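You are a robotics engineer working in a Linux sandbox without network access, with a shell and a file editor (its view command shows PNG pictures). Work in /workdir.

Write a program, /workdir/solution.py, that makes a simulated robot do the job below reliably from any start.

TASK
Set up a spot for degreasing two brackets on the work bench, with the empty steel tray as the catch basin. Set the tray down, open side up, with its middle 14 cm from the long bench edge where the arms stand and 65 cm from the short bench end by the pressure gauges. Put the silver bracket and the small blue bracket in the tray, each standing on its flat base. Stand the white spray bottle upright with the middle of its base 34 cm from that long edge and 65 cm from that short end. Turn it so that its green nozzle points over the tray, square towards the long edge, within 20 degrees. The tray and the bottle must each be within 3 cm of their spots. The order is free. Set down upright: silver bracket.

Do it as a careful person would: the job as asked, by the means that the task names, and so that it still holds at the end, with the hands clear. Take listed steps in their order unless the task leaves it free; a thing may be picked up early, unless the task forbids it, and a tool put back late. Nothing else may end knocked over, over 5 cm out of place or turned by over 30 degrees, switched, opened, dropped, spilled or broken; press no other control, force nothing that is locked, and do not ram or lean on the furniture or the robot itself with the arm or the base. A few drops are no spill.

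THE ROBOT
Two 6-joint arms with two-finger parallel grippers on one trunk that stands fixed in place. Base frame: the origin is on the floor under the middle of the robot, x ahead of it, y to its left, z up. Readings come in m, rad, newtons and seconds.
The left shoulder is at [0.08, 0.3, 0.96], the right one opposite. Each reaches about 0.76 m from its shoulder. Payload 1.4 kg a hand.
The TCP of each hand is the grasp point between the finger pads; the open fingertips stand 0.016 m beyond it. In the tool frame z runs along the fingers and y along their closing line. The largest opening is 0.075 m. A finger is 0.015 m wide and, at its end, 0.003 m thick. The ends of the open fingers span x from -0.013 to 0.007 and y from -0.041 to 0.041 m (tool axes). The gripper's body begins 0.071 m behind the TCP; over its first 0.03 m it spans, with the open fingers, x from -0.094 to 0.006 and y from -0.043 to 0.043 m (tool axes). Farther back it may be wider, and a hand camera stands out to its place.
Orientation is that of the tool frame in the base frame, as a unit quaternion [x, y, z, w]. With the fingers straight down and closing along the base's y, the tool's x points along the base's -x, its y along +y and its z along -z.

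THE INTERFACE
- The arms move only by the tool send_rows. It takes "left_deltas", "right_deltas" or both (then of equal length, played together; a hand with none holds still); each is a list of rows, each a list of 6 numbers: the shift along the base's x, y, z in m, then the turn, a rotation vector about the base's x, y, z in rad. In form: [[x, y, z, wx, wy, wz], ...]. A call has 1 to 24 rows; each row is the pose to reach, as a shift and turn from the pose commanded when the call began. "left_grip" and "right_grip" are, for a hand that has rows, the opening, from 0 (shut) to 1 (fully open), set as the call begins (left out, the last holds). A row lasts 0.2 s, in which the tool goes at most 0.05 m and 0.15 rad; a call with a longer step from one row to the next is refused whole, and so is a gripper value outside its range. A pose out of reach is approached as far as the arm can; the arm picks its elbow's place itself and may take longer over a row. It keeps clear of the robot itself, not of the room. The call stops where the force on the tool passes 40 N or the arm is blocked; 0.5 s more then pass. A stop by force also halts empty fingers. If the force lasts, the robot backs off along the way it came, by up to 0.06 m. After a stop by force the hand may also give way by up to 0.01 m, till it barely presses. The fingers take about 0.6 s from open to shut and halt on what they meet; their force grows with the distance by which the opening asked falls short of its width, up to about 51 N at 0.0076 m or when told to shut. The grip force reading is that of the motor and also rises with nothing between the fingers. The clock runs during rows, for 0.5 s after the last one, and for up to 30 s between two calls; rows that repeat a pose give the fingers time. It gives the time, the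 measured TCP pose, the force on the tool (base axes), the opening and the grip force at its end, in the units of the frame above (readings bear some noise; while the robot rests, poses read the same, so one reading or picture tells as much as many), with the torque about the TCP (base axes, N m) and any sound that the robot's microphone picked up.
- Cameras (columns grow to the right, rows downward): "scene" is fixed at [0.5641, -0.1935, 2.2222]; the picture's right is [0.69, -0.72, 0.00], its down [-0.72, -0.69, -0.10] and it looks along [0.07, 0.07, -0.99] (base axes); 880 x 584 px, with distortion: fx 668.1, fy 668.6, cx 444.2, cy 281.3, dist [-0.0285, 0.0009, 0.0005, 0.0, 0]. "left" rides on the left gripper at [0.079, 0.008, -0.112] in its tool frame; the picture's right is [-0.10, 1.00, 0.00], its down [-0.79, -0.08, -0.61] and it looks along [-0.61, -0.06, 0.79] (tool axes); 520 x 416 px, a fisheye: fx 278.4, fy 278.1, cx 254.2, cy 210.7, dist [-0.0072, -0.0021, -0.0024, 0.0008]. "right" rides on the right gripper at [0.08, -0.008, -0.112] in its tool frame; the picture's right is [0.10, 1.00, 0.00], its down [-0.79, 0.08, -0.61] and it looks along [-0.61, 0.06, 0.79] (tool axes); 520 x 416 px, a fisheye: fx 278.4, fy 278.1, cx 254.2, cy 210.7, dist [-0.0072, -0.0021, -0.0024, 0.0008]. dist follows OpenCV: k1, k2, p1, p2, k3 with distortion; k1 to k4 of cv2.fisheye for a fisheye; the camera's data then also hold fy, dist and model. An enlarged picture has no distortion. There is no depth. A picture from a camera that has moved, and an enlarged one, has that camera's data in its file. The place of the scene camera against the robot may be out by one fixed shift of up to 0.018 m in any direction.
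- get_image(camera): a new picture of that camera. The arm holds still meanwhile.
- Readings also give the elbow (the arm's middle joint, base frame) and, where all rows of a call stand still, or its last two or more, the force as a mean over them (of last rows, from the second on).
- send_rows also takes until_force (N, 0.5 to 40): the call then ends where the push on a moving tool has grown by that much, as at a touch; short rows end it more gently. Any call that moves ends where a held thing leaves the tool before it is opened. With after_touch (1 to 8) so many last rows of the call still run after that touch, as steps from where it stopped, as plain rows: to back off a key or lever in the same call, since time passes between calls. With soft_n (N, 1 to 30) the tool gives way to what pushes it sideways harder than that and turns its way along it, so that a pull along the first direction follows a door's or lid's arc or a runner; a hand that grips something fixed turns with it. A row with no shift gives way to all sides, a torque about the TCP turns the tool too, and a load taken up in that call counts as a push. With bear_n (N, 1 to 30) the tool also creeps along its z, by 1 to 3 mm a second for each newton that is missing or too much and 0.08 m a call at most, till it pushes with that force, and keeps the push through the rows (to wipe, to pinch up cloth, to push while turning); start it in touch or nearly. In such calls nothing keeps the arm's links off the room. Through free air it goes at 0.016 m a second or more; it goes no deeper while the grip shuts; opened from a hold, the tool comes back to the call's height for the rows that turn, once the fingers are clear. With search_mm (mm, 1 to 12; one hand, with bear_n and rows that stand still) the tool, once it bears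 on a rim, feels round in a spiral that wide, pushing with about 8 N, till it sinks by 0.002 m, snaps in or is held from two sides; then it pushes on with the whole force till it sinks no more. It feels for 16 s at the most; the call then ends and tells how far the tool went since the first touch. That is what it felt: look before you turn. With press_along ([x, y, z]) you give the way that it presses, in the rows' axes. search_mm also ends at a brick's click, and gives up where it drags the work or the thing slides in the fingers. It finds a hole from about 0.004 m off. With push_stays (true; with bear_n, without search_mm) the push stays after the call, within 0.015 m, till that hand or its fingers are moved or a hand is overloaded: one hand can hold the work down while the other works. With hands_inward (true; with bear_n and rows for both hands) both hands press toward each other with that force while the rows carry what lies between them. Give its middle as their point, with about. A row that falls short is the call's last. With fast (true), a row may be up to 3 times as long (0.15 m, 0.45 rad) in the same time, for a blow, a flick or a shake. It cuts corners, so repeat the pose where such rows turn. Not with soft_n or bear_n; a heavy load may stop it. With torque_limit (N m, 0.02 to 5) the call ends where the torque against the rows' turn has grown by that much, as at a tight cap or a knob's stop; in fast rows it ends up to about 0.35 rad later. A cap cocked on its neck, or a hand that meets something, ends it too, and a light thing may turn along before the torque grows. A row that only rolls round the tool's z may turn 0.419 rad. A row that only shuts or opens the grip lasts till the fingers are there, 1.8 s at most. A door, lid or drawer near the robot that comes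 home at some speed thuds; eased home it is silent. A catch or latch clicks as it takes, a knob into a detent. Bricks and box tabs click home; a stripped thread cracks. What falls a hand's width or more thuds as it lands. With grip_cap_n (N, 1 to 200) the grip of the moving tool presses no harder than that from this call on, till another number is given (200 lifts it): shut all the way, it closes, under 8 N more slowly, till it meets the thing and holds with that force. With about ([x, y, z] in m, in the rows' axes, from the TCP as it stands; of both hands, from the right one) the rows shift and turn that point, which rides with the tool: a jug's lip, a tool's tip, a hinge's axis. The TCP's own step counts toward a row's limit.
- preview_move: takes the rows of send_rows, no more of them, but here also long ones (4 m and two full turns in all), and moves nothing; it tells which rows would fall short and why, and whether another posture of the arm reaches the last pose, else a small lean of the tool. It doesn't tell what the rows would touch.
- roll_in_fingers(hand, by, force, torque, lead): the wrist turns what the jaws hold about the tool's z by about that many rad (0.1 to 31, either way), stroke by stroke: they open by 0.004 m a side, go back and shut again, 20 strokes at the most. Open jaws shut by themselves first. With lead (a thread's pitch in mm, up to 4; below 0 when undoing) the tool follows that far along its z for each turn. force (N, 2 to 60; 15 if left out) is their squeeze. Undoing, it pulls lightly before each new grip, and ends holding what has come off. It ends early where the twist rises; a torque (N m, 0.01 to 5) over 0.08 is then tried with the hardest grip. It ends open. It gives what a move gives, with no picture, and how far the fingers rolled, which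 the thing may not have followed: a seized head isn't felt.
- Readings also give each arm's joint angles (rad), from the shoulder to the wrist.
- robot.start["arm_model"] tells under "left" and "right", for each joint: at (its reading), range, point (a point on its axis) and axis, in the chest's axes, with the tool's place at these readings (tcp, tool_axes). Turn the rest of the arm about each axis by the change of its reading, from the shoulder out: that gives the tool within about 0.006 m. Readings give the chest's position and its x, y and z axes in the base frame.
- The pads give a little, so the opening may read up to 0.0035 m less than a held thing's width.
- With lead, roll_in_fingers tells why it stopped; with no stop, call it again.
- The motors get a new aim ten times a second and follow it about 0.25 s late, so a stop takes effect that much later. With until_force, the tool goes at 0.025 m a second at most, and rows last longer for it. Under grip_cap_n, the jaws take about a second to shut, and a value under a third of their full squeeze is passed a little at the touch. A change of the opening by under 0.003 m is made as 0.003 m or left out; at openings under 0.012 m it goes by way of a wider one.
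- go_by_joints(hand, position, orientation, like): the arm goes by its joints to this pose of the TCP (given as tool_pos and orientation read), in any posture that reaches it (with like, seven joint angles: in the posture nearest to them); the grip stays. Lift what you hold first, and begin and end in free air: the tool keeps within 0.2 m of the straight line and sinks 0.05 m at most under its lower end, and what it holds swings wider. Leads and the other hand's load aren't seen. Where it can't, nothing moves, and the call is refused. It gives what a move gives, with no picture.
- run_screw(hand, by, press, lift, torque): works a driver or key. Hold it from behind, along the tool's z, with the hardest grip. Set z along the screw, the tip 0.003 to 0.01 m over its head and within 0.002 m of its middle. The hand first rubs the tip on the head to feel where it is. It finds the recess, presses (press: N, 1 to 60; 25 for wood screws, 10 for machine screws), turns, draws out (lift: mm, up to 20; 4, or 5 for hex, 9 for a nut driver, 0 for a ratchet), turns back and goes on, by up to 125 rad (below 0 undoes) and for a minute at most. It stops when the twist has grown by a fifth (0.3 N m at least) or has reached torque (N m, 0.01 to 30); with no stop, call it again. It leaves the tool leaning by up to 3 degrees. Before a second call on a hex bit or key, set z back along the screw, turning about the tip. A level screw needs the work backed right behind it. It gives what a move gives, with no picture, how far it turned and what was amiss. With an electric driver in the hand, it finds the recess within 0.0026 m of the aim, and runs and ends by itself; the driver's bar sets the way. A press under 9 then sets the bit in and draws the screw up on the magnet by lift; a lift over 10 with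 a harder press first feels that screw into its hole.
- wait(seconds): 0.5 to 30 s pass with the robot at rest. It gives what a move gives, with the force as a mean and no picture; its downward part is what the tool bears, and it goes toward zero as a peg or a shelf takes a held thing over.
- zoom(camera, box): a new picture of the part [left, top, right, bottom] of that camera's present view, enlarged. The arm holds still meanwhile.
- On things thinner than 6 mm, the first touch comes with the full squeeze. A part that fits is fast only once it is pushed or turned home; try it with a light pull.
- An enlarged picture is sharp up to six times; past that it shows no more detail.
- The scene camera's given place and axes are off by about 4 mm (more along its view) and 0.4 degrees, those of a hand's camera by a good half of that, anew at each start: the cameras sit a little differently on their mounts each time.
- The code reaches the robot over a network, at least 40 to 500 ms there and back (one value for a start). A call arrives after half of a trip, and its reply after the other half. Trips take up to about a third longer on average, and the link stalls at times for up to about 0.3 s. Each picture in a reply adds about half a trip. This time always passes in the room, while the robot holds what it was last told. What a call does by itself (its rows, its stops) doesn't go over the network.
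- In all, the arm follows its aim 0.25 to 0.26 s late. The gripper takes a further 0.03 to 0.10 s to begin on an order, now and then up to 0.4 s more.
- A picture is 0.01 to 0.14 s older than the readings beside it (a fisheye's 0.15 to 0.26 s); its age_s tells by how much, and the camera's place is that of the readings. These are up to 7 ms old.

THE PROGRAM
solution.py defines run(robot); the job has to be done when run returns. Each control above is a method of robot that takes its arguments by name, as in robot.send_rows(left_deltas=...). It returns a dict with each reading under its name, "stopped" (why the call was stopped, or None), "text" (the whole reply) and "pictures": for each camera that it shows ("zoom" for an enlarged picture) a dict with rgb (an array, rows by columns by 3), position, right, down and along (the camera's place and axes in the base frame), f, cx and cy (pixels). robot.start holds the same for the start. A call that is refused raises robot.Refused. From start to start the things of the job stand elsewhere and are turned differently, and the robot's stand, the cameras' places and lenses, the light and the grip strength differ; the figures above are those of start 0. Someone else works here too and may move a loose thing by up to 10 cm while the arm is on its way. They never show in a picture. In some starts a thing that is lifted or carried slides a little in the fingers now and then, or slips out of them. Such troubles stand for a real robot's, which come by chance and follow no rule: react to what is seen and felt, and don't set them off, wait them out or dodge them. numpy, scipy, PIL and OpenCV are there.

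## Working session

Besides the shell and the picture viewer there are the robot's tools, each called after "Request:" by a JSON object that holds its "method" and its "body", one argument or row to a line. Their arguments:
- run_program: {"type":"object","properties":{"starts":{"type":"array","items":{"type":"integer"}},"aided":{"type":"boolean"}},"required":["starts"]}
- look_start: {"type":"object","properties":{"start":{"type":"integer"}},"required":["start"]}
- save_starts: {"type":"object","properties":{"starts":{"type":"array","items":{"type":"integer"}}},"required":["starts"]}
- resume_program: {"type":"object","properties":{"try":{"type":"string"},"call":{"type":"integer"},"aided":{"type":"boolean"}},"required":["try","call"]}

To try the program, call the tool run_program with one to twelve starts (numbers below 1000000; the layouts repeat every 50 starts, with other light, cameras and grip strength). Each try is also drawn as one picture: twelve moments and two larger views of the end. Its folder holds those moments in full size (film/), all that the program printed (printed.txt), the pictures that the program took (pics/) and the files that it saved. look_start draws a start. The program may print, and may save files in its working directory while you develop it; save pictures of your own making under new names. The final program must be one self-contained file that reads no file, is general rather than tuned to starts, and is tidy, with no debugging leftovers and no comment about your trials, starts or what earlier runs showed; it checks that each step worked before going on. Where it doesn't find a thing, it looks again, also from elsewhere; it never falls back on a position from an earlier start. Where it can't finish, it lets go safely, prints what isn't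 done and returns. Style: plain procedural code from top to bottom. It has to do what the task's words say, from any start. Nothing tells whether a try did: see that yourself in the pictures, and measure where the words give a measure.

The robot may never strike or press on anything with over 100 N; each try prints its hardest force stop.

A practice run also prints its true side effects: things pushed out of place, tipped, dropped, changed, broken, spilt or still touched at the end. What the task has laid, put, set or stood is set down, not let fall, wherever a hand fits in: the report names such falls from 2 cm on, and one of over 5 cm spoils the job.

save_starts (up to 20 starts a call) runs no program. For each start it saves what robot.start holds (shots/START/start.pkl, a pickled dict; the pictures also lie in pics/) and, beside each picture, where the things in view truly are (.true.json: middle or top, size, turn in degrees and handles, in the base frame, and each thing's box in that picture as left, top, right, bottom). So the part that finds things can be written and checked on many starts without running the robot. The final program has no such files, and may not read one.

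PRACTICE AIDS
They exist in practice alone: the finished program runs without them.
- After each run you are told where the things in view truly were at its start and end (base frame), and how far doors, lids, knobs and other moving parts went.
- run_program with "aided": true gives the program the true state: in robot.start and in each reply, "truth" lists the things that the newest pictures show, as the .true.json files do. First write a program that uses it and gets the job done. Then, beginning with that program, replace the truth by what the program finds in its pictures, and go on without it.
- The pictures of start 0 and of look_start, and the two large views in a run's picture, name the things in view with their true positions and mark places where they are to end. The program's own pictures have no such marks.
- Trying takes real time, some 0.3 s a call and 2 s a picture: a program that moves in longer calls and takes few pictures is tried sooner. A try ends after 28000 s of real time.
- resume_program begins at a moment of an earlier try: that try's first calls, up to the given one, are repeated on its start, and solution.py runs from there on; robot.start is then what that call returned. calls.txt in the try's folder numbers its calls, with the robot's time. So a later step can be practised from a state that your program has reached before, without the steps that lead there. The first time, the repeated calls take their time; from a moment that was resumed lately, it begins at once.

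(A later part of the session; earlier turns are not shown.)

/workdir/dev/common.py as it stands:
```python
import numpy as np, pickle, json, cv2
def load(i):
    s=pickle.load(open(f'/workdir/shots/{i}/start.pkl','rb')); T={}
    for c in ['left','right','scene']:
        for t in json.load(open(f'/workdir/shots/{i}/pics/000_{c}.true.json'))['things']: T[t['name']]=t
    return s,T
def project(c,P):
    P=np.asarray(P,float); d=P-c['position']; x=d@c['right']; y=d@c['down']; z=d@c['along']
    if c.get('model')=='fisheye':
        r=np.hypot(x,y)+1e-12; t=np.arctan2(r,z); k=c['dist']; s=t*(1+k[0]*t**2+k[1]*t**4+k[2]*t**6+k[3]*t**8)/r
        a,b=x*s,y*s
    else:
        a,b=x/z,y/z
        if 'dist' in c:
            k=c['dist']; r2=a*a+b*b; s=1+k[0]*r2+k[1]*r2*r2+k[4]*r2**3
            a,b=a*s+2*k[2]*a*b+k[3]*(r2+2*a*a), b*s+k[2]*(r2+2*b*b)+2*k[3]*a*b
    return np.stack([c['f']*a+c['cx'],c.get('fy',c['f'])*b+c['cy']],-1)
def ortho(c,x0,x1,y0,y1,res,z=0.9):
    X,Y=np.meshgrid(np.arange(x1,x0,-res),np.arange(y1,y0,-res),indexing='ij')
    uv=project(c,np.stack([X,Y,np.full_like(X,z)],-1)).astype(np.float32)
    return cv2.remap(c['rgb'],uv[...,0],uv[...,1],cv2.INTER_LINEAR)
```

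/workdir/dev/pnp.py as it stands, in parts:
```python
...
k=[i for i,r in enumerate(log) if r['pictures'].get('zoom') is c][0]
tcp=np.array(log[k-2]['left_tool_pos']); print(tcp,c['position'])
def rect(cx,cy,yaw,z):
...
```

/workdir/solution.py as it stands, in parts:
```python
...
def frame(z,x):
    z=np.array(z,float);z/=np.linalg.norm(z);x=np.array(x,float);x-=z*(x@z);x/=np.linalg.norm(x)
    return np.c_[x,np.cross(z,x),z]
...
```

View /workdir/dev/a.png

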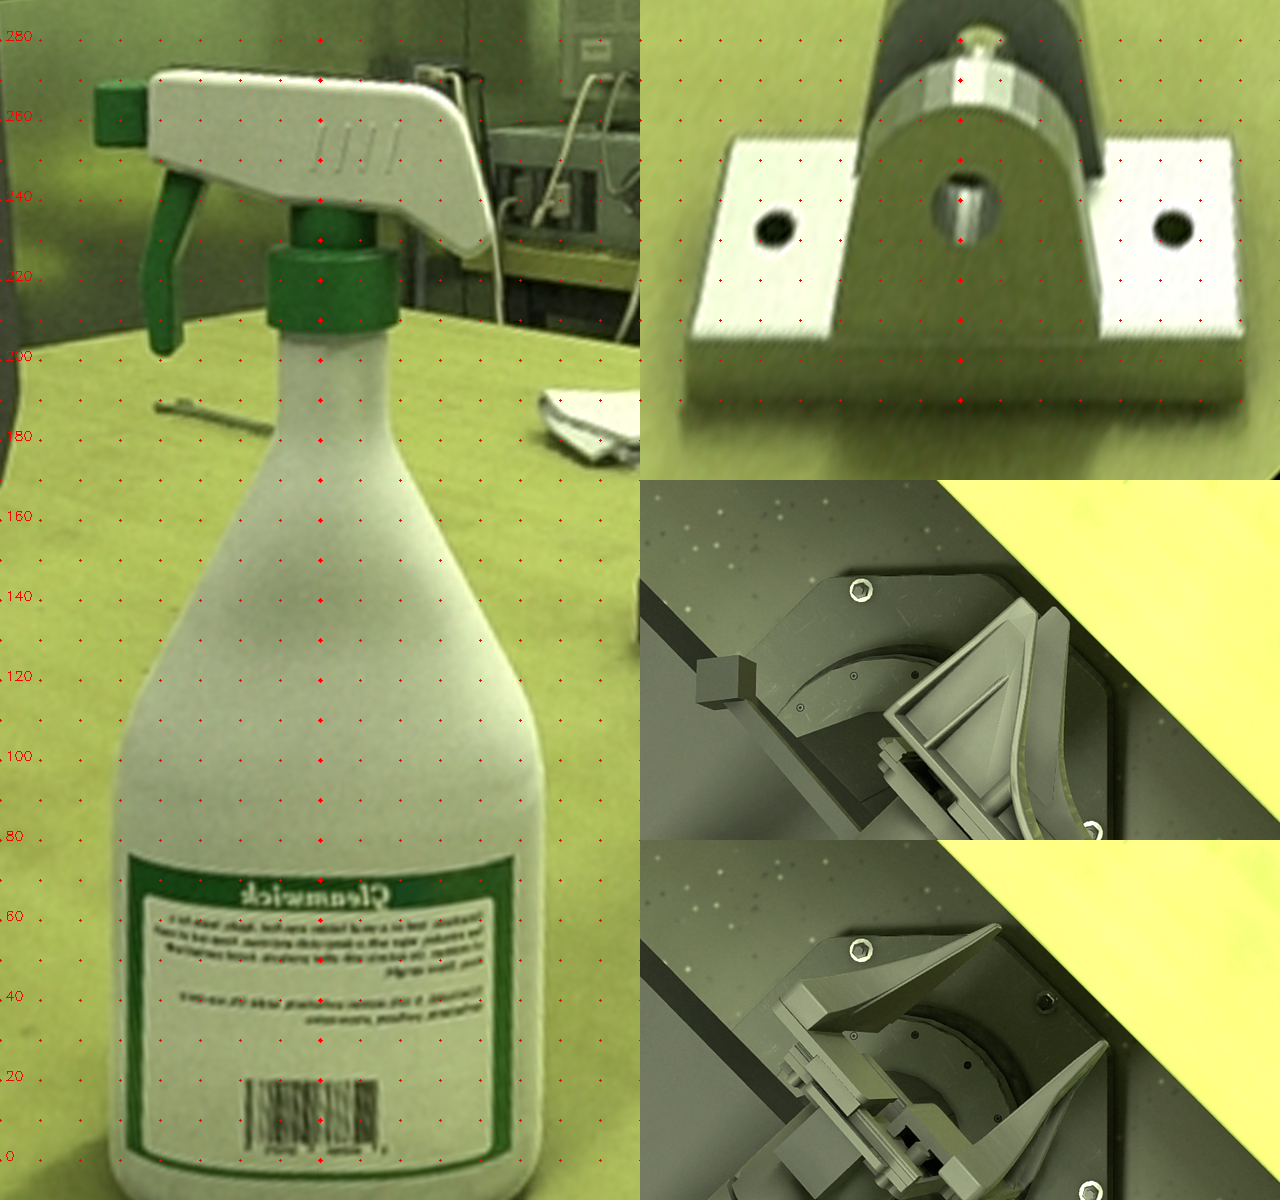

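```bash
cd /workdir/dev; cat > col.py <<'E'
from common import *
tiles=[]
for i in (0,2,5,6,10,15,20,25,31,34):
    s,T=load(i); c=s['pictures']['scene']
    L=np.log(cv2.GaussianBlur(c['rgb'].astype(np.float32),(0,0),.7)+8)
    Y=(L[...,0]+L[...,1])/2-L[...,2]; Rr=L[...,0]-L[...,1]; V=L[...,1]
    m=(Y>.35)&(abs(Rr)<.4)&(V>np.log(90)); b=[np.median(a[m]) for a in(Y,Rr,V)]
    out=[]
    for n,dz in(('steel parts tray',0),('plain bracket',0),('small blue bracket',0),('spray bottle',.13)):
        t=T[n]; x0,y0,x1,y1=t['box']; u,v=(x0+x1)//2,(y0+y1)//2
        out.append([round(float(np.median(a[v-2:v+3,u-2:u+3])),2) for a in(Y,Rr,V)])
    print(i,np.round(b,2),np.percentile(Y[m],[2,98]).round(2),out)
    u,v=project(c,np.array(T['small blue bracket']['centre'])+[.08,0,0]).astype(int); h=int(c['f']*.22)
    def cr(a):
        a=cv2.copyMakeBorder(a,200,200,200,200,0); return cv2.resize(a[v+200-h:v+200+h,u+200-h:u+200+h],(300,300))
    g=np.clip(np.dstack([(b[0]-Y)/b[0]*.6,(b[1]-Rr)*1.5,-(Y-0.)*1.5])*255,0,255).astype(np.uint8)
    tiles.append(np.vstack([cr(c['rgb'][...,::-1].copy()),cr(g)]))
cv2.imwrite('a.jpg',np.vstack([np.hstack(tiles[:5]),np.hstack(tiles[5:])]))
E
python3 col.py
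```

```text
0 [ 0.66 -0.07  5.21] [0.51 0.72] [[0.17, -0.07, 5.09], [0.21, -0.08, 4.75], [-1.28, -0.39, 3.46], [0.31, -0.06, 5.14]]
2 [ 0.68 -0.03  5.16] [0.45 0.75] [[0.19, -0.02, 5.03], [0.19, -0.01, 5.09], [-1.09, -0.3, 3.69], [0.19, 0.02, 5.49]]
5 [ 0.59 -0.09  5.37] [0.45 0.67] [[0.12, -0.09, 5.23], [0.13, -0.09, 5.1], [-0.99, -0.29, 4.46], [0.31, -0.11, 5.19]]
6 [ 0.58 -0.15  5.2 ] [0.41 0.72] [[0.1, -0.16, 4.95], [0.36, -0.17, 4.64], [-0.71, -0.32, 4.0], [0.19, -0.12, 5.23]]
10 [ 0.64 -0.09  5.13] [0.39 0.73] [[0.18, -0.1, 4.79], [0.24, -0.09, 4.74], [-0.75, -0.26, 4.0], [0.3, -0.07, 5.04]]
15 [ 0.61 -0.09  5.22] [0.37 0.76] [[0.15, -0.09, 4.95], [0.31, -0.1, 4.81], [-0.63, -0.31, 3.79], [0.23, -0.07, 5.28]]
20 [ 0.65 -0.1   5.09] [0.39 0.73] [[0.15, -0.1, 5.08], [0.19, -0.1, 4.74], [-0.96, -0.32, 4.47], [0.44, -0.3, 4.55]]
25 [ 0.62 -0.08  5.17] [0.47 0.69] [[0.13, -0.08, 5.1], [0.16, -0.07, 4.92], [-1.07, -0.32, 4.1], [0.14, -0.03, 5.56]]
31 [ 0.62 -0.06  5.35] [0.44 0.74] [[0.14, -0.06, 5.28], [0.21, -0.06, 5.09], [-1.08, -0.32, 3.94], [0.29, -0.05, 5.27]]
34 [ 0.64 -0.1   5.08] [0.49 0.71] [[0.14, -0.09, 5.02], [0.19, -0.09, 4.85], [-1.03, -0.34, 4.14], [0.21, -0.07, 5.28]]
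```

View /workdir/dev/a.jpg

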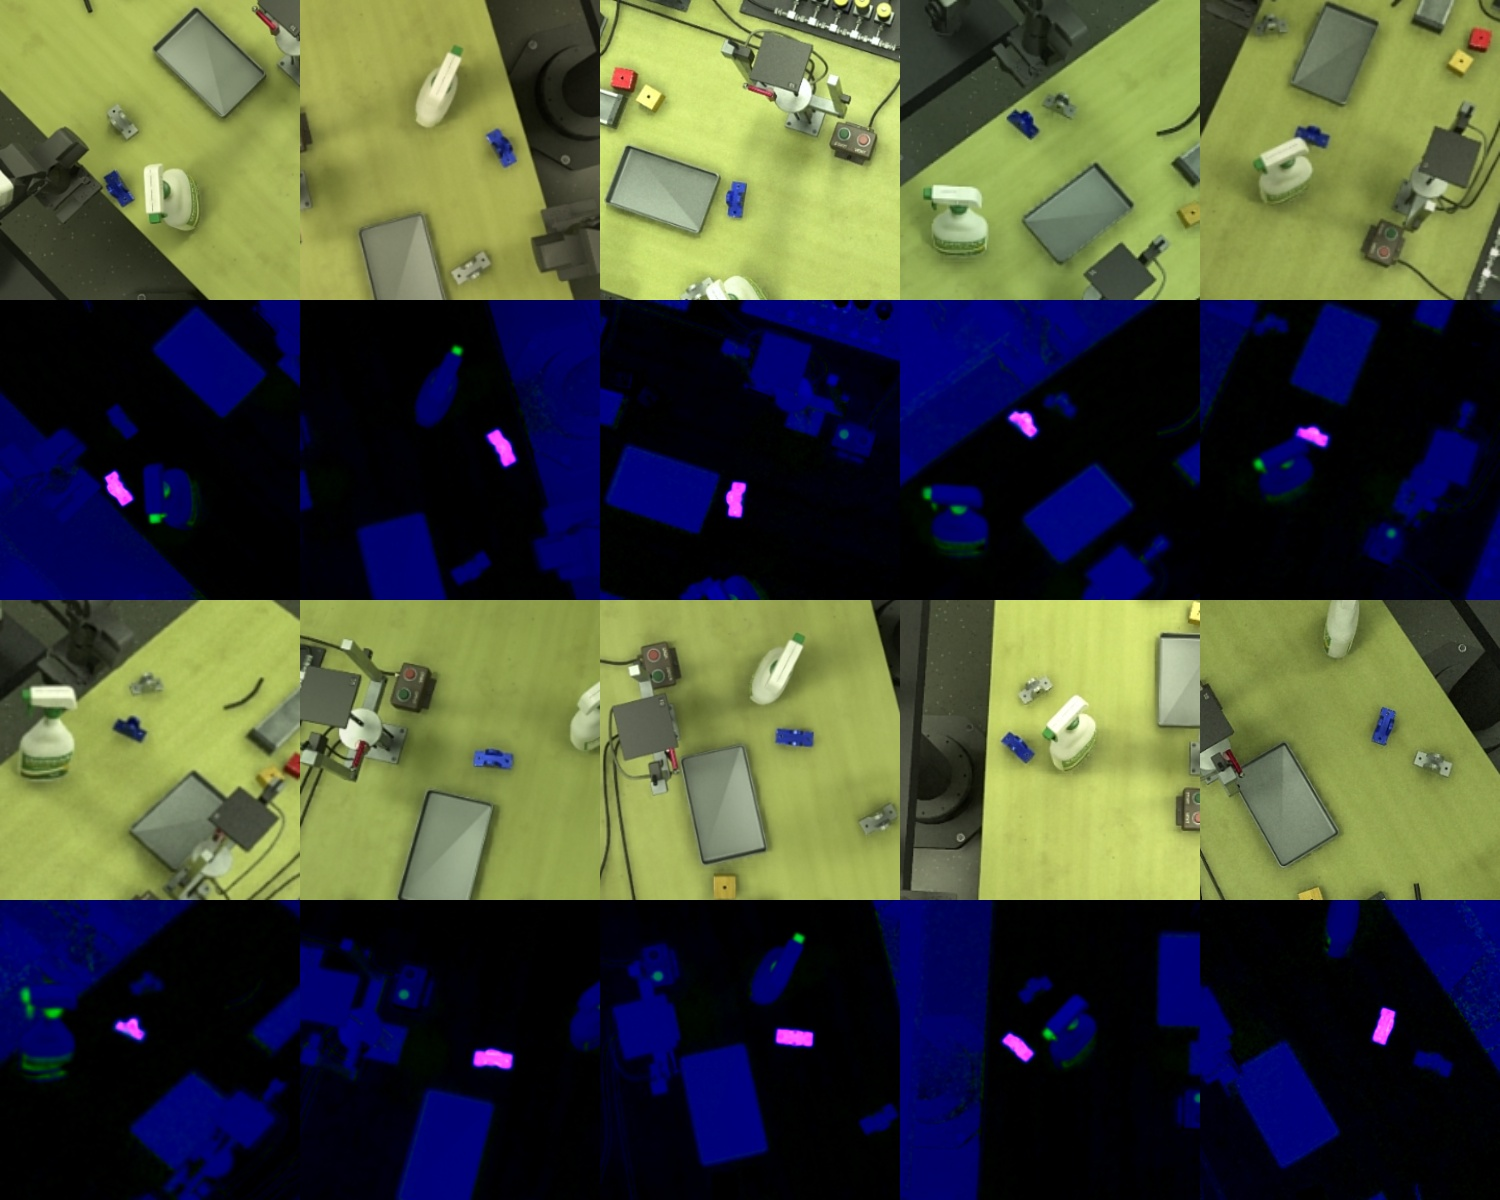

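```bash
mkdir -p /workdir/dev/src; cd /workdir/dev/src; cat > 00_head.py <<'E'
"""Set up a degreasing spot: tray and spray bottle on their spots, both brackets in the tray.

The program repeats one cycle until the pictures show the job done: survey the bench from
above, choose the next thing, plan a grasp and a low carry, home in on the thing with the
hand camera, carry it and set it down by touch. Poses are 4x4 matrices in the base frame.
"""
import cv2
import numpy as np
from scipy.ndimage import map_coordinates
from scipy.spatial import ConvexHull
from scipy.spatial.transform import Rotation

# The bench, and the spots as (distance from the long edge, distance from the gauge end).
BENCH_TOP, BENCH_DEPTH, BENCH_LENGTH = 0.90, 0.955, 1.63
TRAY_SPOT, BOTTLE_SPOT = (0.14, 0.65), (0.34, 0.65)
TRAY_FLOOR = 0.003

BOTTLE, TRAY, SILVER, BLUE = "spray bottle", "steel tray", "silver bracket", "blue bracket"
BRACKETS = (SILVER, BLUE)
HANDS = ("left", "right")


# ---------------------------------------------------------------- poses

def pose(position=(0, 0, 0), turn=(0, 0, 0)):
    """Poses from positions and rotation vectors; both may be arrays of them."""
    position, turn = np.broadcast_arrays(np.asarray(position, float), np.asarray(turn, float))
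    out = np.zeros(position.shape[:-1] + (4, 4))
    out[..., :3, :3] = Rotation.from_rotvec(turn.reshape(-1, 3).copy()).as_matrix().reshape(out[..., :3, :3].shape)
    out[..., :3, 3] = position
    out[..., 3, 3] = 1
    return out


def vector(x, y, z):
    return np.stack(np.broadcast_arrays(x, y, z), -1).astype(float)


def standing(x, y, yaw, height=0.0):
    """Poses of a thing standing upright on the bench, or at a height above it."""
    return pose(vector(x, y, BENCH_TOP + height), vector(0, 0, yaw))


def yaw_of(poses):
    return np.arctan2(poses[..., 1, 0], poses[..., 0, 0])


def wrap(angle, period=2 * np.pi):
    return (angle + period / 2) % period - period / 2


def apply(poses, points):
    return points @ np.swapaxes(poses[..., :3, :3], -1, -2) + poses[..., None, :3, 3]


def turn_between(a, b):
    return Rotation.from_matrix(b[:3, :3] @ a[:3, :3].T).as_rotvec()


def apart(a, b):
    """Level distance between the places of two poses."""
    return np.linalg.norm(a[..., :2, 3] - b[..., :2, 3], axis=-1)


def grid(*axes):
    return np.stack(np.meshgrid(*axes, indexing="ij"), -1).reshape(-1, len(axes))


def ramp(value, zero_at, one_at):
    return np.clip((value - zero_at) / (one_at - zero_at), 0, 1)


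E
cat > 10_shapes.py <<'E'
# ---------------------------------------------------------------- the shapes of the things

def block(x, y, z):
    return grid(x, y, z).astype(float)


def oval(half_x, half_y, z, squareness=2.0, count=20):
    angle = (np.arange(count) + 0.5) * 2 * np.pi / count
    c, s = np.cos(angle), np.sin(angle)
    radius = (abs(c) ** squareness + abs(s) ** squareness) ** (-1 / squareness)
    return vector(half_x * radius * c, half_y * radius * s, z)


def slab(outline, y_from, y_to):
    """An outline in the x-z plane, drawn out along y."""
    return np.array([(x, y, z) for x, z in outline for y in (y_from, y_to)])


def make_shape(parts, spacing):
    """Convex parts as face planes, and points along their edges with the two faces that meet there."""
    planes, points, tangents, faces = [], [], [], []
    for corners in parts:
        hull = ConvexHull(corners)
        planes.append(np.unique(hull.equations.round(5), axis=0))
        for face, others in enumerate(hull.neighbors):
            for opposite, other in enumerate(others):
                normals = hull.equations[[face, other], :3]
                if other < face or normals[0] @ normals[1] > 0.9999:
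                    continue
                a, b = corners[np.delete(hull.simplices[face], opposite)]
                length = np.linalg.norm(b - a)
                count = int(length / spacing + 0.6)
                for share in (np.arange(count) + 0.5) / max(count, 1):
                    points.append(a + share * (b - a))
                    tangents.append((b - a) / length)
                    faces.append(normals)
    return {"parts": parts, "planes": planes, "points": np.array(points),
            "tangents": np.array(tangents), "faces": np.array(faces)}


def bracket_shape(colour):
    """A plate along x with two ears. Probes are (points, colour map, weight)."""
    arc = np.radians(np.arange(10, 171, 20))
    ear = [(-0.0168, 0.008), (0.0168, 0.008)] + list(zip(0.014 * np.cos(arc), 0.024 + 0.014 * np.sin(arc)))
    shape = make_shape([block((-0.035, 0.035), (-0.014, 0.014), (0, 0.008)),
                        slab(ear, -0.014, -0.008), slab(ear, 0.008, 0.014)], 0.004)
    pads = block((-0.031, -0.021, 0.021, 0.031), (-0.009, 0.009), (0.008,))
    ears = block((-0.006, 0.006), (-0.011, 0.0, 0.011), (0.02,))
    shape["probes"] = [(pads, colour, 0.7), (ears, colour, 0.3),
                       (oval(0.044, 0.024, 0.006, 5), colour, -0.8)]
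    shape["boxes"] = [((-0.035, -0.014, 0), (0.035, 0.014, 0.008)), ((-0.016, -0.014, 0), (0.016, 0.014, 0.038))]
    shape.update(radius=0.038, height=0.038, period=np.pi, step=0.004)
    return shape


def tray_shape():
    """A floor, long along x, and four walls."""
    high = (0, 0.022)
    walls = [block((-0.093, 0.093), (side * 0.0585, side * 0.0625), high) for side in (-1, 1)]
    walls += [block((side * 0.096, side * 0.1), (-0.055, 0.055), high) for side in (-1, 1)]
    shape = make_shape(walls + [block((-0.097, 0.097), (-0.059, 0.059), (0, TRAY_FLOOR))], 0.008)
    floor = block(np.linspace(-0.07, 0.07, 4), (-0.035, 0, 0.035), (0.012,))
    shape["probes"] = [(floor, "pale", 0.4), (oval(0.091, 0.054, 0.018, 8, 28), "thing", 0.6),
                       (oval(0.111, 0.074, 0.012, 8, 28), "thing", -0.8)]
    shape["boxes"] = [((-0.1, y, 0), (0.1, y + 0.005, 0.022)) for y in (-0.0625, 0.0575)]
    shape["boxes"] += [((x, -0.0625, 0), (x + 0.005, 0.0625, 0.022)) for x in (-0.1, 0.095)]
    shape.update(radius=0.118, height=0.022, period=np.pi, step=0.008)
    return shape


def bottle_shape():
    """Body, neck, collar, head, nozzle and trigger; the nozzle points along x."""
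    body = np.vstack([oval(0.049, 0.026, 0, 2.6), oval(0.0525, 0.029, 0.006, 2.6), oval(0.0525, 0.029, 0.105, 2.6),
                      oval(0.047, 0.026, 0.122, 2.4), oval(0.0135, 0.0135, 0.18)])
    neck = np.vstack([oval(0.0135, 0.0135, z) for z in (0.179, 0.209)])
    collar = np.vstack([oval(0.016, 0.016, z) for z in (0.208, 0.228)])
    head = slab([(0.045, 0.27), (-0.027, 0.267), (-0.034, 0.259), (-0.04, 0.238), (0.012, 0.24), (0.045, 0.25)],
                -0.013, 0.013)
    nozzle = block((0.045, 0.059), (-0.008, 0.008), (0.253, 0.269))
    trigger = slab([(0.031, 0.247), (0.04, 0.247), (0.047, 0.218), (0.044, 0.202), (0.038, 0.202)], -0.006, 0.006)
    shape = make_shape([body, neck, collar, head, nozzle, trigger], 0.008)
    top = block(np.linspace(-0.028, 0.038, 5), (-0.007, 0.007), (0.262,))
    inside = np.vstack([oval(0.043, 0.02, z, 2.6, 8) for z in (0.01, 0.105)] + [oval(0.016, 0.011, 0.15, 2, 4)])
    around = np.vstack([oval(0.066, 0.042, z, 2.6, 12) for z in (0.01, 0.1)] + [oval(0.072, 0.028, 0.26, 4, 12)])
    green = np.array([(0.052, 0, 0.261), (0.052, 0, 0.266), (0, 0, 0.218)])
    shape["probes"] = [(top, "pale", 0.3), (inside, "thing", 0.4), (green, "green", 0.4), (around, "thing", -0.5)]
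    shape["boxes"] = [((-0.0525, -0.029, 0), (0.0525, 0.029, 0.125)), ((-0.042, -0.024, 0.125), (0.042, 0.024, 0.15)),
                      ((-0.028, -0.019, 0.15), (0.028, 0.019, 0.172)), ((-0.016, -0.016, 0.172), (0.016, 0.016, 0.23)),
                      ((-0.041, -0.013, 0.226), (0.059, 0.013, 0.27)), ((0.031, -0.006, 0.2), (0.047, 0.006, 0.23))]
    shape.update(radius=0.06, height=0.27, period=2 * np.pi, step=0.008)
    return shape


SHAPES = {BOTTLE: bottle_shape(), TRAY: tray_shape(), SILVER: bracket_shape("pale"), BLUE: bracket_shape("blue")}
BENCH_SHAPE = make_shape([block((0, BENCH_DEPTH), (0, BENCH_LENGTH), (-0.001, 0))], 0.015)


def finger_outline(side, opening):
    """Corners of one finger in the tool frame, as two convex parts."""
    sections = [(0.016, -0.013, 0.003), (-0.035, -0.04, 0.021), (-0.071, -0.094, 0.037)]
    rings = [block((back, 0.007), (side * opening / 2, side * (opening / 2 + thick)), (z,))
             for z, back, thick in sections]
    return [np.vstack(rings[:2]), np.vstack(rings[1:])]


E
cat > 20_vision.py <<'E'
# ---------------------------------------------------------------- pictures

def project(view, points):
    offset = (points - view["position"]).astype(np.float32)
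    x, y, z = (offset @ np.asarray(view[axis], np.float32) for axis in ("right", "down", "along"))
    k = view.get("dist")
    if view.get("model") == "fisheye":
        radius = np.hypot(x, y) + 1e-9
        angle = np.arctan2(radius, z)
        scale = angle * np.polyval([k[3], k[2], k[1], k[0], 1], np.minimum(angle, 1.4) ** 2) / radius
        x, y = x * scale, y * scale
    else:
        x, y = x / np.maximum(z, 1e-3), y / np.maximum(z, 1e-3)
        if k is not None:
            r2 = np.minimum(x * x + y * y, 4)
            scale = 1 + r2 * (k[0] + r2 * (k[1] + r2 * k[4]))
            x, y = (x * scale + 2 * k[2] * x * y + k[3] * (r2 + 2 * x * x),
                    y * scale + 2 * k[3] * x * y + k[2] * (r2 + 2 * y * y))
    return np.stack([view["f"] * x + view["cx"], view.get("fy", view["f"]) * y + view["cy"]], -1)


def pixel_index(image, pixels):
    rows, columns = image.shape[-2:]
    return (np.clip(pixels[..., 1] + 0.5, 0, rows - 1).astype(int), np.clip(pixels[..., 0] + 0.5, 0, columns - 1).astype(int))


def at(image, pixels):
    return image[pixel_index(image, pixels)]


def analyse(picture):
    """A picture with maps of how its colours differ from the bench's, its gradients and what it can show."""
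    view = dict(picture)
    log = np.log(cv2.GaussianBlur(picture["rgb"].astype(np.float32), (0, 0), 0.7) + 8)
    yellow, red, light = (log[..., 0] + log[..., 1]) / 2 - log[..., 2], log[..., 0] - log[..., 1], log[..., 1]
    bench = (yellow > 0.4) & (abs(red) < 0.35) & (light > np.log(70))
    if bench.sum() < 200:
        bench = yellow >= np.percentile(yellow, 90)
    bench_yellow, bench_red, bench_light = (np.median(channel[bench]) for channel in (yellow, red, light))
    grey = ramp(yellow / max(bench_yellow, 0.4), 0.8, 0.5)
    dark = ramp(light - bench_light, -0.8, -1.2)
    view["blue"] = ramp(yellow, -0.05, -0.4)
    view["green"] = ramp(bench_red - red, 0.15, 0.35) * ramp(yellow, 0.0, 0.2)
    view["pale"] = grey * (1 - dark) * (1 - view["blue"]) * (1 - view["green"])
    view["thing"] = np.maximum.reduce([grey, dark, ramp(abs(bench_red - red), 0.15, 0.35)])
    view["gradients"] = [[cv2.Sobel(channel, cv2.CV_32F, dx, 1 - dx) / 8 for dx in (1, 0)]
                         for channel in (light, 1.5 * yellow, red)]
    view["open"] = np.zeros(light.shape, np.uint8)
    view["open"][2:-2, 2:-2] = 1
    return view


def cover(view, parts, border):
    """Mark what lies behind these convex parts as hidden."""
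    for corners in parts:
        between = (corners[:, None] + corners[None]).reshape(-1, 3) / 2
        outline = cv2.convexHull(np.clip(project(view, between), -5000, 5000).round().astype(np.int32))
        cv2.fillConvexPoly(view["open"], outline, 0)
        cv2.polylines(view["open"], [outline], True, 0, 2 * border + 1)


def cover_thing(view, name, place):
    cover(view, [apply(place, part) for part in SHAPES[name]["parts"]], 2)


def visible_edges(shape, place, view):
    """Edge points of a shape that the camera can see, and the edges' normals in the picture."""
    eye = apply(np.linalg.inv(place), view["position"][None])[0]
    points, faces = shape["points"], shape["faces"]
    facing = np.einsum("nfk,nk->nf", faces, eye - points) > 0
    sharp = np.einsum("nk,nk->n", faces[:, 0], faces[:, 1]) < 0.6
    keep = np.flatnonzero((facing[:, 0] != facing[:, 1]) | (sharp & facing[:, 0]))
    for planes in shape["planes"]:
        rays = eye - points[keep]
        rays /= np.linalg.norm(rays, axis=1, keepdims=True)
        rate = rays @ planes[:, :3].T
        depth = -(points[keep] @ planes[:, :3].T + planes[:, 3]) / np.where(abs(rate) < 1e-9, 1e-9, rate)
        enters, leaves = np.where(rate < 0, depth, 0).max(1), np.where(rate >= 0, depth, np.inf).min(1)
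        keep = keep[leaves - enters < 0.001]
    step = 0.002 * shape["tangents"][keep]
    along = project(view, apply(place, points[keep] + step)) - project(view, apply(place, points[keep] - step))
    length = np.linalg.norm(along, axis=1)
    long_enough = length > 0.3 * np.median(length)
    normals = along[:, ::-1] * (1, -1) / np.maximum(length, 1e-9)[:, None]
    return points[keep][long_enough], normals[long_enough]


def edge_strength(gradients, normal_x, normal_y):
    """From 0 to 1: how clearly an edge runs across the given normal."""
    across = np.sqrt(sum((gx * normal_x + gy * normal_y) ** 2 for gx, gy in gradients))
    along = np.sqrt(sum((gx * normal_y - gy * normal_x) ** 2 for gx, gy in gradients))
    strength = np.maximum(across - along, 0)
    return strength / (strength + 0.04)


def edge_profiles(view, pixels, normals, reach):
    offsets = np.arange(-reach, reach + 0.1, 0.5)
    samples = pixels[:, None] + offsets[:, None] * normals[:, None]
    where = [samples[..., 1], samples[..., 0]]
    gradients = [[map_coordinates(g, where, order=1) for g in pair] for pair in view["gradients"]]
    return offsets, edge_strength(gradients, normals[:, :1], normals[:, 1:]) * at(view["open"], samples)


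def colour_score(shape, places, view):
    score = 0
    for points, colour, weight in shape["probes"]:
        pixels = project(view, apply(places, points))
        score = score + weight * np.where(at(view["open"], pixels), at(view[colour], pixels), 0.4).mean(-1)
    return score


def fit_edges(shape, place, view, pivot, slack, reaches):
    """Move a shape until its edges lie on the picture's.

    It turns about the pivot; slack is how far it may be expected to shift and turn, per axis.
    Returns the place, the mean strength of its edges there and the share of them in view.
    """
    def moved(change):
        return pose(pivot + change[..., :3], change[..., 3:]) @ pose(-pivot) @ place

    change = np.zeros(6)
    for reach in reaches:
        points, normals = visible_edges(shape, moved(change), view)
        pixels = project(view, apply(moved(change + 1e-3 * np.vstack([np.zeros(6), np.eye(6)])), points))
        slope = np.einsum("ink,nk->ni", pixels[1:] - pixels[0], normals) / 1e-3
        offsets, strength = edge_profiles(view, pixels[0], normals, reach)
        best = (strength * np.exp(-0.4 * (offsets / reach) ** 2)).argmax(1)
        error, trust = offsets[best], strength[np.arange(len(best)), best] ** 2
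        step = np.zeros(6)
        for _ in range(4):
            weight = 0.15 * trust / (1 + ((error - slope @ step) / (0.5 + 0.25 * reach)) ** 2) / (0.5 + 0.1 * reach) ** 2
            step = np.linalg.solve(slope.T @ (weight[:, None] * slope) + np.diag(slack ** -2.0),
                                   slope.T @ (weight * error) - change / slack ** 2)
        change += step
    points, normals = visible_edges(shape, moved(change), view)
    pixels = project(view, apply(moved(change), points))
    shown = at(view["open"], pixels) > 0
    strength = edge_profiles(view, pixels, normals, 1.0)[1].max(1)
    return moved(change), strength[shown].sum() / max(shown.sum(), 1), shown.mean()


def best_distinct(shape, spots, scores, count):
    """The best rows of spots (x, y, yaw) that are not mere neighbours of a better one."""
    scores, chosen = scores.copy(), []
    while len(chosen) < count and len(scores) and scores.max() > -np.inf:
        spot = spots[scores.argmax()]
        chosen.append(spot)
        near = np.hypot(*(spots[:, :2] - spot[:2]).T) < 2.6 * shape["step"]
        scores[near & (abs(wrap(spots[:, 2] - spot[2], shape["period"])) < 0.4)] = -np.inf
    return chosen


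def search_near(name, view, guess, radius, yaw_range, pivot, slack):
    """Find a thing within a radius of a guess. Returns its place and a quality from 0 to 1."""
    shape = SHAPES[name]
    centre = guess[:3, 3]
    step = max(0.6 * shape["step"], radius / 22)
    step_px = step * view["f"] / np.linalg.norm(centre - view["position"])
    angles = np.arange(8) * np.pi / 8
    spread = np.ones((2 * int(0.5 * step_px + 0.5) + 1,) * 2, np.uint8)
    edges = np.array([cv2.blur(cv2.dilate(edge_strength(view["gradients"], np.cos(a), np.sin(a)).astype(np.float32),
                                          spread), spread.shape) for a in angles])
    edges[:, view["open"] == 0] = 0.25
    axis = np.arange(-int(radius / step), int(radius / step) + 1) * step
    shifts = grid(axis, axis, (0,))
    shifts = shifts[np.linalg.norm(shifts, axis=1) <= radius]
    turns = np.arange(-min(yaw_range, shape["period"] / 2), min(yaw_range, shape["period"] / 2), 0.11)
    spots, scores = [], []
    for turn in turns:
        turned = guess @ pose(turn=(0, 0, turn))
        points, normals = visible_edges(shape, turned, view)
        bins = np.round(np.arctan2(normals[:, 1], normals[:, 0]) * 8 / np.pi).astype(int) % 8
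        places = pose(shifts) @ turned
        pixels = project(view, apply(places, points[::2]))
        scores.append(edges[(bins[::2],) + pixel_index(edges, pixels)].mean(1) + 0.3 * colour_score(shape, places, view))
        spots.append(shifts + (0, 0, turn))
    best, best_quality = guess, 0.0
    reaches = np.maximum(np.array([2.5, 2, 1.5, 1.2, 1, 0.7, 0.5, 0.3]) * step_px, 2).round()
    for x, y, turn in best_distinct(shape, np.vstack(spots), np.concatenate(scores), 4):
        start = pose((x, y, 0)) @ guess @ pose(turn=(0, 0, turn))
        place, strength, shown = fit_edges(shape, start, view, pivot, slack, reaches)
        quality = (0.75 * strength + 0.25 * colour_score(shape, place, view)) * ramp(shown, 0.1, 0.4)
        if quality > best_quality:
            best, best_quality = place, float(quality)
    return best, best_quality


def search_bench(name, view, bench):
    """The likeliest places of a thing on the near part of the bench, judged by colour."""
    shape = SHAPES[name]
    step = 1.25 * shape["step"]
    spots = apply(bench, grid(np.arange(0, 0.56, step), np.arange(0.1, BENCH_LENGTH - 0.05, step), (0,)))
    points, colour, _ = shape["probes"][0]
    pixels = project(view, spots + (0, 0, points[0, 2]))
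    around = cv2.dilate(view[colour], np.ones((3, 3), np.uint8))
    spots = spots[(at(around, pixels) > 0.4) & (at(view["open"], pixels) > 0), :2]
    yaws = np.arange(0, shape["period"], 0.17)
    scores = [colour_score(shape, standing(*spots.T, yaw), view) for yaw in yaws]
    spots = np.vstack([np.c_[spots, np.full(len(spots), yaw)] for yaw in yaws])
    found = []
    for spot in best_distinct(shape, spots, np.concatenate(scores), 8):
        start = standing(*spot)
        place, strength, _ = fit_edges(shape, start, view, start[:3, 3], ON_BENCH, (3, 2, 2))
        found.append((colour_score(shape, place, view) + 0.5 * strength, place))
    return [place for _, place in sorted(found, key=lambda pair: -pair[0])]


ON_BENCH = np.array([0.03, 0.03, 1e-4, 1e-3, 1e-3, 0.5])


def from_above(view, image, origin, size, cell):
    """An image redrawn on a level grid at bench height; rows run along the origin's x."""
    x, y = np.arange(0, size[0], cell), np.arange(0, size[1], cell)
    pixels = project(view, apply(origin, grid(x, y, (0,)))).reshape(len(x), len(y), 2).astype(np.float32)
    return cv2.remap(image, pixels[..., 0], pixels[..., 1], cv2.INTER_LINEAR)


def find_bench(view):
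    """The bench's corner between the long edge and the gauge end, and the scene camera's error.

    The known size of the bench tells how high and how tilted the camera really is.
    """
    cell, origin, size = 0.004, standing(0.1, -1.6, 0), (1.7, 3.2)
    seen = from_above(view, view["open"].astype(np.float32), origin, size, cell) > 0.99
    top = ((from_above(view, view["thing"], origin, size, cell) < 0.5) & seen).astype(np.uint8)
    count, labels, stats, _ = cv2.connectedComponentsWithStats(cv2.morphologyEx(top, cv2.MORPH_OPEN, np.ones((3, 3))))
    if count < 2:
        return None
    top = (labels == 1 + stats[1:, cv2.CC_STAT_AREA].argmax()).astype(np.float32)
    soft = cv2.GaussianBlur(top, (0, 0), 2)
    rim = (top > cv2.erode(top, np.ones((3, 3)))) & (cv2.erode(seen.astype(np.uint8), np.ones((9, 9))) > 0)
    points = np.argwhere(rim) * cell + origin[:2, 3]
    inward = np.stack([cv2.Sobel(soft, cv2.CV_32F, dx, 1 - dx)[rim] for dx in (0, 1)], -1)
    inward /= np.linalg.norm(inward, axis=1, keepdims=True) + 1e-9
    inside = np.argwhere(top > 0) * cell + origin[:2, 3]

    def border(heading):
        """Where the bench begins along a heading, and over what length that border shows."""
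        way = np.array([np.cos(heading), np.sin(heading)])
        first = np.percentile(inside @ way, 0.1)
        offsets = (points @ way)[inward @ way > 0.95]
        support = [(np.sum(abs(offsets - offset) < 0.005) * cell, offset) for offset in first + np.arange(-0.02, 0.03, 0.002)]
        return max(support)

    yaw = max(np.arange(-0.3, 0.3, 0.005), key=lambda heading: border(heading)[0])
    (edge_length, edge), (end_length, end), (far_length, far_end) = (border(yaw + turn) for turn in (0, np.pi / 2, -np.pi / 2))
    if edge_length < 0.2 or max(end_length, far_length) < 0.08:
        return None
    if end_length < min(far_length, 0.15):
        end = -far_end - BENCH_LENGTH
    rough = standing(0, 0, yaw) @ pose((edge, end, 0))
    slack = np.array([0.05, 0.05, 0.012, 0.007, 0.007, 0.05])
    seen_at = fit_edges(BENCH_SHAPE, rough, view, view["position"], slack, (12, 10, 8, 6, 4, 3, 2, 2))[0]
    middle = np.array([[0.2, 0.85, 0]])
    level = standing(0, 0, yaw_of(seen_at))
    level[:2, 3] = (apply(seen_at, middle) - apply(level, middle))[0, :2]
    return level, level @ np.linalg.inv(seen_at)


def corrected(picture, correction):
    """A picture whose camera is moved by a rigid correction."""
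    picture = dict(picture, position=apply(correction, np.asarray(picture["position"])[None])[0])
    for axis in ("right", "down", "along"):
        picture[axis] = correction[:3, :3] @ picture[axis]
    return picture


E
cd ..; cat > lib.py <<'E'
import glob
exec(''.join(open(f).read() for f in sorted(glob.glob('/workdir/dev/src/*.py'))))
import pickle, json, time, sys
np.set_printoptions(precision=3,suppress=True,linewidth=220)
TN={BOTTLE:'spray bottle',TRAY:'steel parts tray',SILVER:'plain bracket',BLUE:'small blue bracket'}
def load(i):
    s=pickle.load(open(f'/workdir/shots/{i}/start.pkl','rb')); T={}
    for c in ['left','right','scene']:
        for t in json.load(open(f'/workdir/shots/{i}/pics/000_{c}.true.json'))['things']: T[t['name']]=t
    return s,T
def true_pose(T,n):
    t=T[TN[n]]; c=t['centre']; a=np.radians(t['yaw'])
    if n==BOTTLE: return standing(c[0]+.003*np.cos(a),c[1]+.003*np.sin(a),a+np.pi,c[2]-1.035)
    return standing(c[0],c[1],a,c[2]-.9-SHAPES[n]['height']/2)
def draw(view,items,k=1,box=None):
    im=view['rgb'][...,::-1].copy()
    if 'open' in view: im[view['open']==0]=im[view['open']==0]//2+np.array([40,0,40],np.uint8)
    im=cv2.resize(im,None,fx=k,fy=k,interpolation=cv2.INTER_CUBIC)
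    for shape,place,col in items:
        p,_=visible_edges(shape,place,view)
        for u,v in project(view,apply(place,p)): cv2.circle(im,(int(((u+.5)*k-.5)*8),int(((v+.5)*k-.5)*8)),7,col,-1,cv2.LINE_AA,3)
    return im
E
cat > t_scene.py <<'E'
from lib import *
rows=[]
for i in (map(int,sys.argv[1:]) if sys.argv[1:] else range(40)):
    s,T=load(i); t0=time.time(); v=analyse(s['pictures']['scene']); r=find_bench(v)
    if r is None: print(i,'NO BENCH'); continue
    b,C=r; v=corrected(v,C); fx,fy,_=T['work bench front']['top']; tb=standing(fx-.13,fy-.82,0); t1=time.time()
    o=f"{i:2d} b{((b@pose((.2,.85,0)))[:2,3]-(tb@pose((.2,.85,0)))[:2,3])*1000} {np.degrees(yaw_of(b)):.1f} dz{(apply(C,s['pictures']['scene']['position'][None])[0]-s['pictures']['scene']['position'])[2]*1000:.0f}"
    for n in SHAPES:
        c=search_bench(n,v,b); tp=np.linalg.inv(tb)@true_pose(T,n)
        es=[np.linalg.inv(b)@p for p in c]; k=[j for j,e in enumerate(es) if apart(e,tp)<.025]
        if not k: o+=f' | {n[:4]} MISS'; continue
        e=es[k[0]]; d=(e[:2,3]-tp[:2,3])*1000; rows.append(d)
        o+=f" | #{k[0]} {d[0]:4.0f} {d[1]:4.0f} {np.degrees(wrap(yaw_of(e)-yaw_of(tp),SHAPES[n]['period'])):4.0f}"
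    print(o,f'{t1-t0:.1f} {time.time()-t1:.1f}s')
print(np.median(rows,0),np.std(rows,0))
E
python3 t_scene.py
```

```text
 0 b[-14.554   5.343] -0.2 dz-5 | #0   -1   -8    5 | #0   -1  -12   -1 | #0   -1  -10   -1 | #0   -0  -11    1 1.0 2.0s
 1 b[-13.6   -13.805] 0.7 dz-8 | #0    2   -6   -6 | #0   -3   -6   -1 | #0   -2   -3   -2 | #0   -3    1    4 0.6 2.2s
2 NO BENCH
 3 b[ 2.571 -0.158] 0.3 dz1 | #0    0  -10   -1 | #0    0   -9   -1 | #0    0   -8   -1 | #0    0   -8    1 0.5 2.5s
 4 b[-6.456 16.291] -0.1 dz-0 | #0   -6    4   13 | #0   -2   -4   -1 | #0   -0   -5   -1 | #0   -1   -5   -0 0.5 2.5s
 5 b[-18.659   5.955] -0.2 dz-11 | #0    0   -8    4 | #0   -4  -11   -1 | #0    0   -6    1 | #0   -1   -8    0 0.3 1.8s
 6 b[-4.599  5.176] -0.1 dz-7 | #0   -2  -10   -3 | #0   -6  -10   -0 | #0   -3  -12    1 | #0   -3  -11   -3 0.3 2.8s
 7 b[-6.338 13.143] 0.0 dz-10 | #0   -1  -10    3 | #0   -4  -11   -1 | #0   -0   -8    0 | #0   -1   -9    2 0.5 3.1s
 8 b[6.864 3.534] -0.1 dz-13 | #0    1  -11   -1 | #0   -8  -17   -2 | #0   -1  -13    1 | #0   -5  -13   -1 0.5 2.1s
 9 b[16.515  0.962] -0.2 dz-3 | #0   -1   -4    1 | #0   -6  -10   -1 | #0   -2   -7   -0 | #0   -2   -4   -1 0.4 1.5s
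10 b[ 0.757 10.023] 0.8 dz1 | #0   -4   -7    5 | #0   -5  -11   -1 | #1   -3   -9   -2 | #0   -6   -8   -7 0.3 1.9s
11 b[-14.477  20.594] -0.1 dz-9 | #0    1  -11   -0 | #0   -4   -9   -1 | #0   -2   -8    1 | #0   -0  -11   -2 0.3 2.1s
12 b[ 4.385 21.249] 0.0 dz-5 | #0   -0  -13    1 | #0   -1  -11   -1 | #0    0  -10   -0 | #0    0  -12    1 0.4 2.3s
13 b[ 0.27  25.312] 0.1 dz-4 | #0    2  -10    0 | #0   -3  -12   -1 | #2    0  -11    2 | #0    0  -10    1 0.4 2.1s
14 b[28.695  3.346] 0.3 dz-11 | #0   -3  -12   -1 | #0   -4  -18   -2 | #0   -4  -15    0 | #0   -4  -18    2 0.4 1.8s
15 b[14.095 19.541] -0.2 dz-8 | #0    1  -16   -2 | #0   -3  -14    1 | #0   -3  -13    0 | #0   -5  -14    0 0.3 2.4s
16 b[20.426 17.613] -0.1 dz-8 | #0   -4  -13   -2 | #0   -4  -11    0 | #0   -3  -12   -0 | #0   -7  -11    5 0.4 2.2s
17 b[-4.704 16.947] 0.0 dz-13 | #0    0  -13   -2 | #0   -5  -13   -1 | #1   -4  -14    8 | #0   -3  -11    3 0.4 2.2s
18 b[ 6.477 -6.026] -0.3 dz2 | #0    0   -1   -1 | #0   -2   -6   -1 | #0   -1   -4    0 | #0   -2   -4   -2 0.4 2.5s
19 b[-7.399 26.451] -0.1 dz-8 | #0   -0  -12    0 | #0   -8  -17   -1 | #0   -1  -13   -0 | #0   -2  -12    1 0.4 1.8s
20 b[ 6.305 14.166] -0.0 dz-10 | #0    1  -13   -1 | #0   -2  -16   -1 | #0   -1  -19   -1 | #0   -5  -15    1 0.3 2.0s
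21 b[24.341 23.905] -0.3 dz-10 | #0   -1  -16   -1 | #0   -2  -12   -1 | #0   -2  -11   -0 | #0   -1  -11    0 0.3 1.8s
22 b[ 9.279 -5.191] 0.1 dz6 | #0   -2    2    2 | #0   -3   -5   -1 | #0   -0   -3   -1 | #0   -0   -2   -4 0.4 2.6s
23 b[-7.442 16.433] -0.2 dz-12 | #0   -3  -11    2 | #0   -6  -12   -0 | #0   -4  -10    6 | #0   -3  -10   -0 0.5 2.8s
24 b[ 5.47  20.834] 0.1 dz-16 | #0    1  -17   -4 | #0   -3  -20   -1 | #0   -1  -17   -1 | #0   -3  -15    0 0.4 1.7s
25 b[-2.747 11.455] -0.1 dz-7 | #0   -1  -16   -1 | #0   -6  -18   -2 | #0   -2  -18   -0 | #0   -3  -18    2 0.4 1.6s
26 b[-7.997 -3.197] 0.1 dz-3 | #0    1   -8    2 | #0    2   -8   -2 | #0    4   -4    0 | #0    0   -9   -1 0.4 2.6s
27 b[-5.453 -4.681] -0.3 dz2 | #0   -6   -1    8 | #0   -5   -7   -1 | #0   -2   -7   -1 | #0    0   -6   -0 0.3 1.5s
28 b[ 11.014 -16.914] -0.3 dz-2 | #0   -2  -10   -1 | #0   -4  -11   -0 | #0   -5   -8   -1 | #0   -5   -8   -2 0.4 2.4s
29 b[-1.39   5.867] -0.2 dz-5 | #0   -1   -7    1 | #0   -4   -8   -1 | #0   -2   -8   -1 | #0   -2   -6   -1 0.4 2.3s
30 NO BENCH
31 NO BENCH
32 NO BENCH
33 NO BENCH
34 b[4.581 7.006] -0.3 dz-18 | #0   -4  -12    1 | #0   -6  -17   -2 | #0   -3  -16   -1 | #0   -4  -13   -0 0.4 1.7s
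35 b[-6.289 22.74 ] 0.2 dz-2 | #0    0  -12   -1 | #0    0   -9   -1 | #0    2   -8   -1 | #0   -2  -10    2 0.5 3.0s
36 b[ 3.287 27.606] 0.1 dz-2 | #0    1  -13   -1 | #0    1  -13   -1 | #0    1  -11   -0 | #0    0  -12    1 0.5 2.3s
37 b[ 6.2   -3.715] 0.0 dz-10 | #0   -1  -10   -1 | #0   -4  -10   -1 | #2   -0   -6  -12 | #0   -3  -10    0 0.5 2.4s
38 b[20.264 10.816] -0.2 dz-5 | #0   -1  -12   -2 | #0   -8  -12   -1 | #3   -1   -6  -15 | #0   -3  -10    2 0.5 2.6s
39 b[ 0.368 24.636] 0.4 dz-12 | #0    0  -12   -1 | #0    1  -10   -1 | #0    2  -10    1 | #0    2   -9   -2 0.5 2.6s
[ -1.663 -10.436] [2.371 4.234]
```

```bash
cd /workdir/dev; cat > t_b.py <<'E'
from lib import *
ims=[]
for i in (2,30,31,32,33,25):
    s,T=load(i); v=analyse(s['pictures']['scene'])
    im=v['rgb'][...,::-1].copy(); fx,fy,_=T['work bench front']['top']
    im[cv2.morphologyEx((v['thing']<.5).astype(np.uint8),cv2.MORPH_GRADIENT,np.ones((2,2)))>0]=(255,0,0)
    v['rgb']=im[...,::-1]
    ims.append(cv2.resize(draw(v,[(BENCH_SHAPE,standing(fx-.13,fy-.82,0),(0,0,255))]),(586,389),interpolation=cv2.INTER_AREA))
cv2.imwrite('a.jpg',np.vstack([np.hstack(ims[:3]),np.hstack(ims[3:])]))
E
python3 t_b.py
```

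```text
(no output)
```

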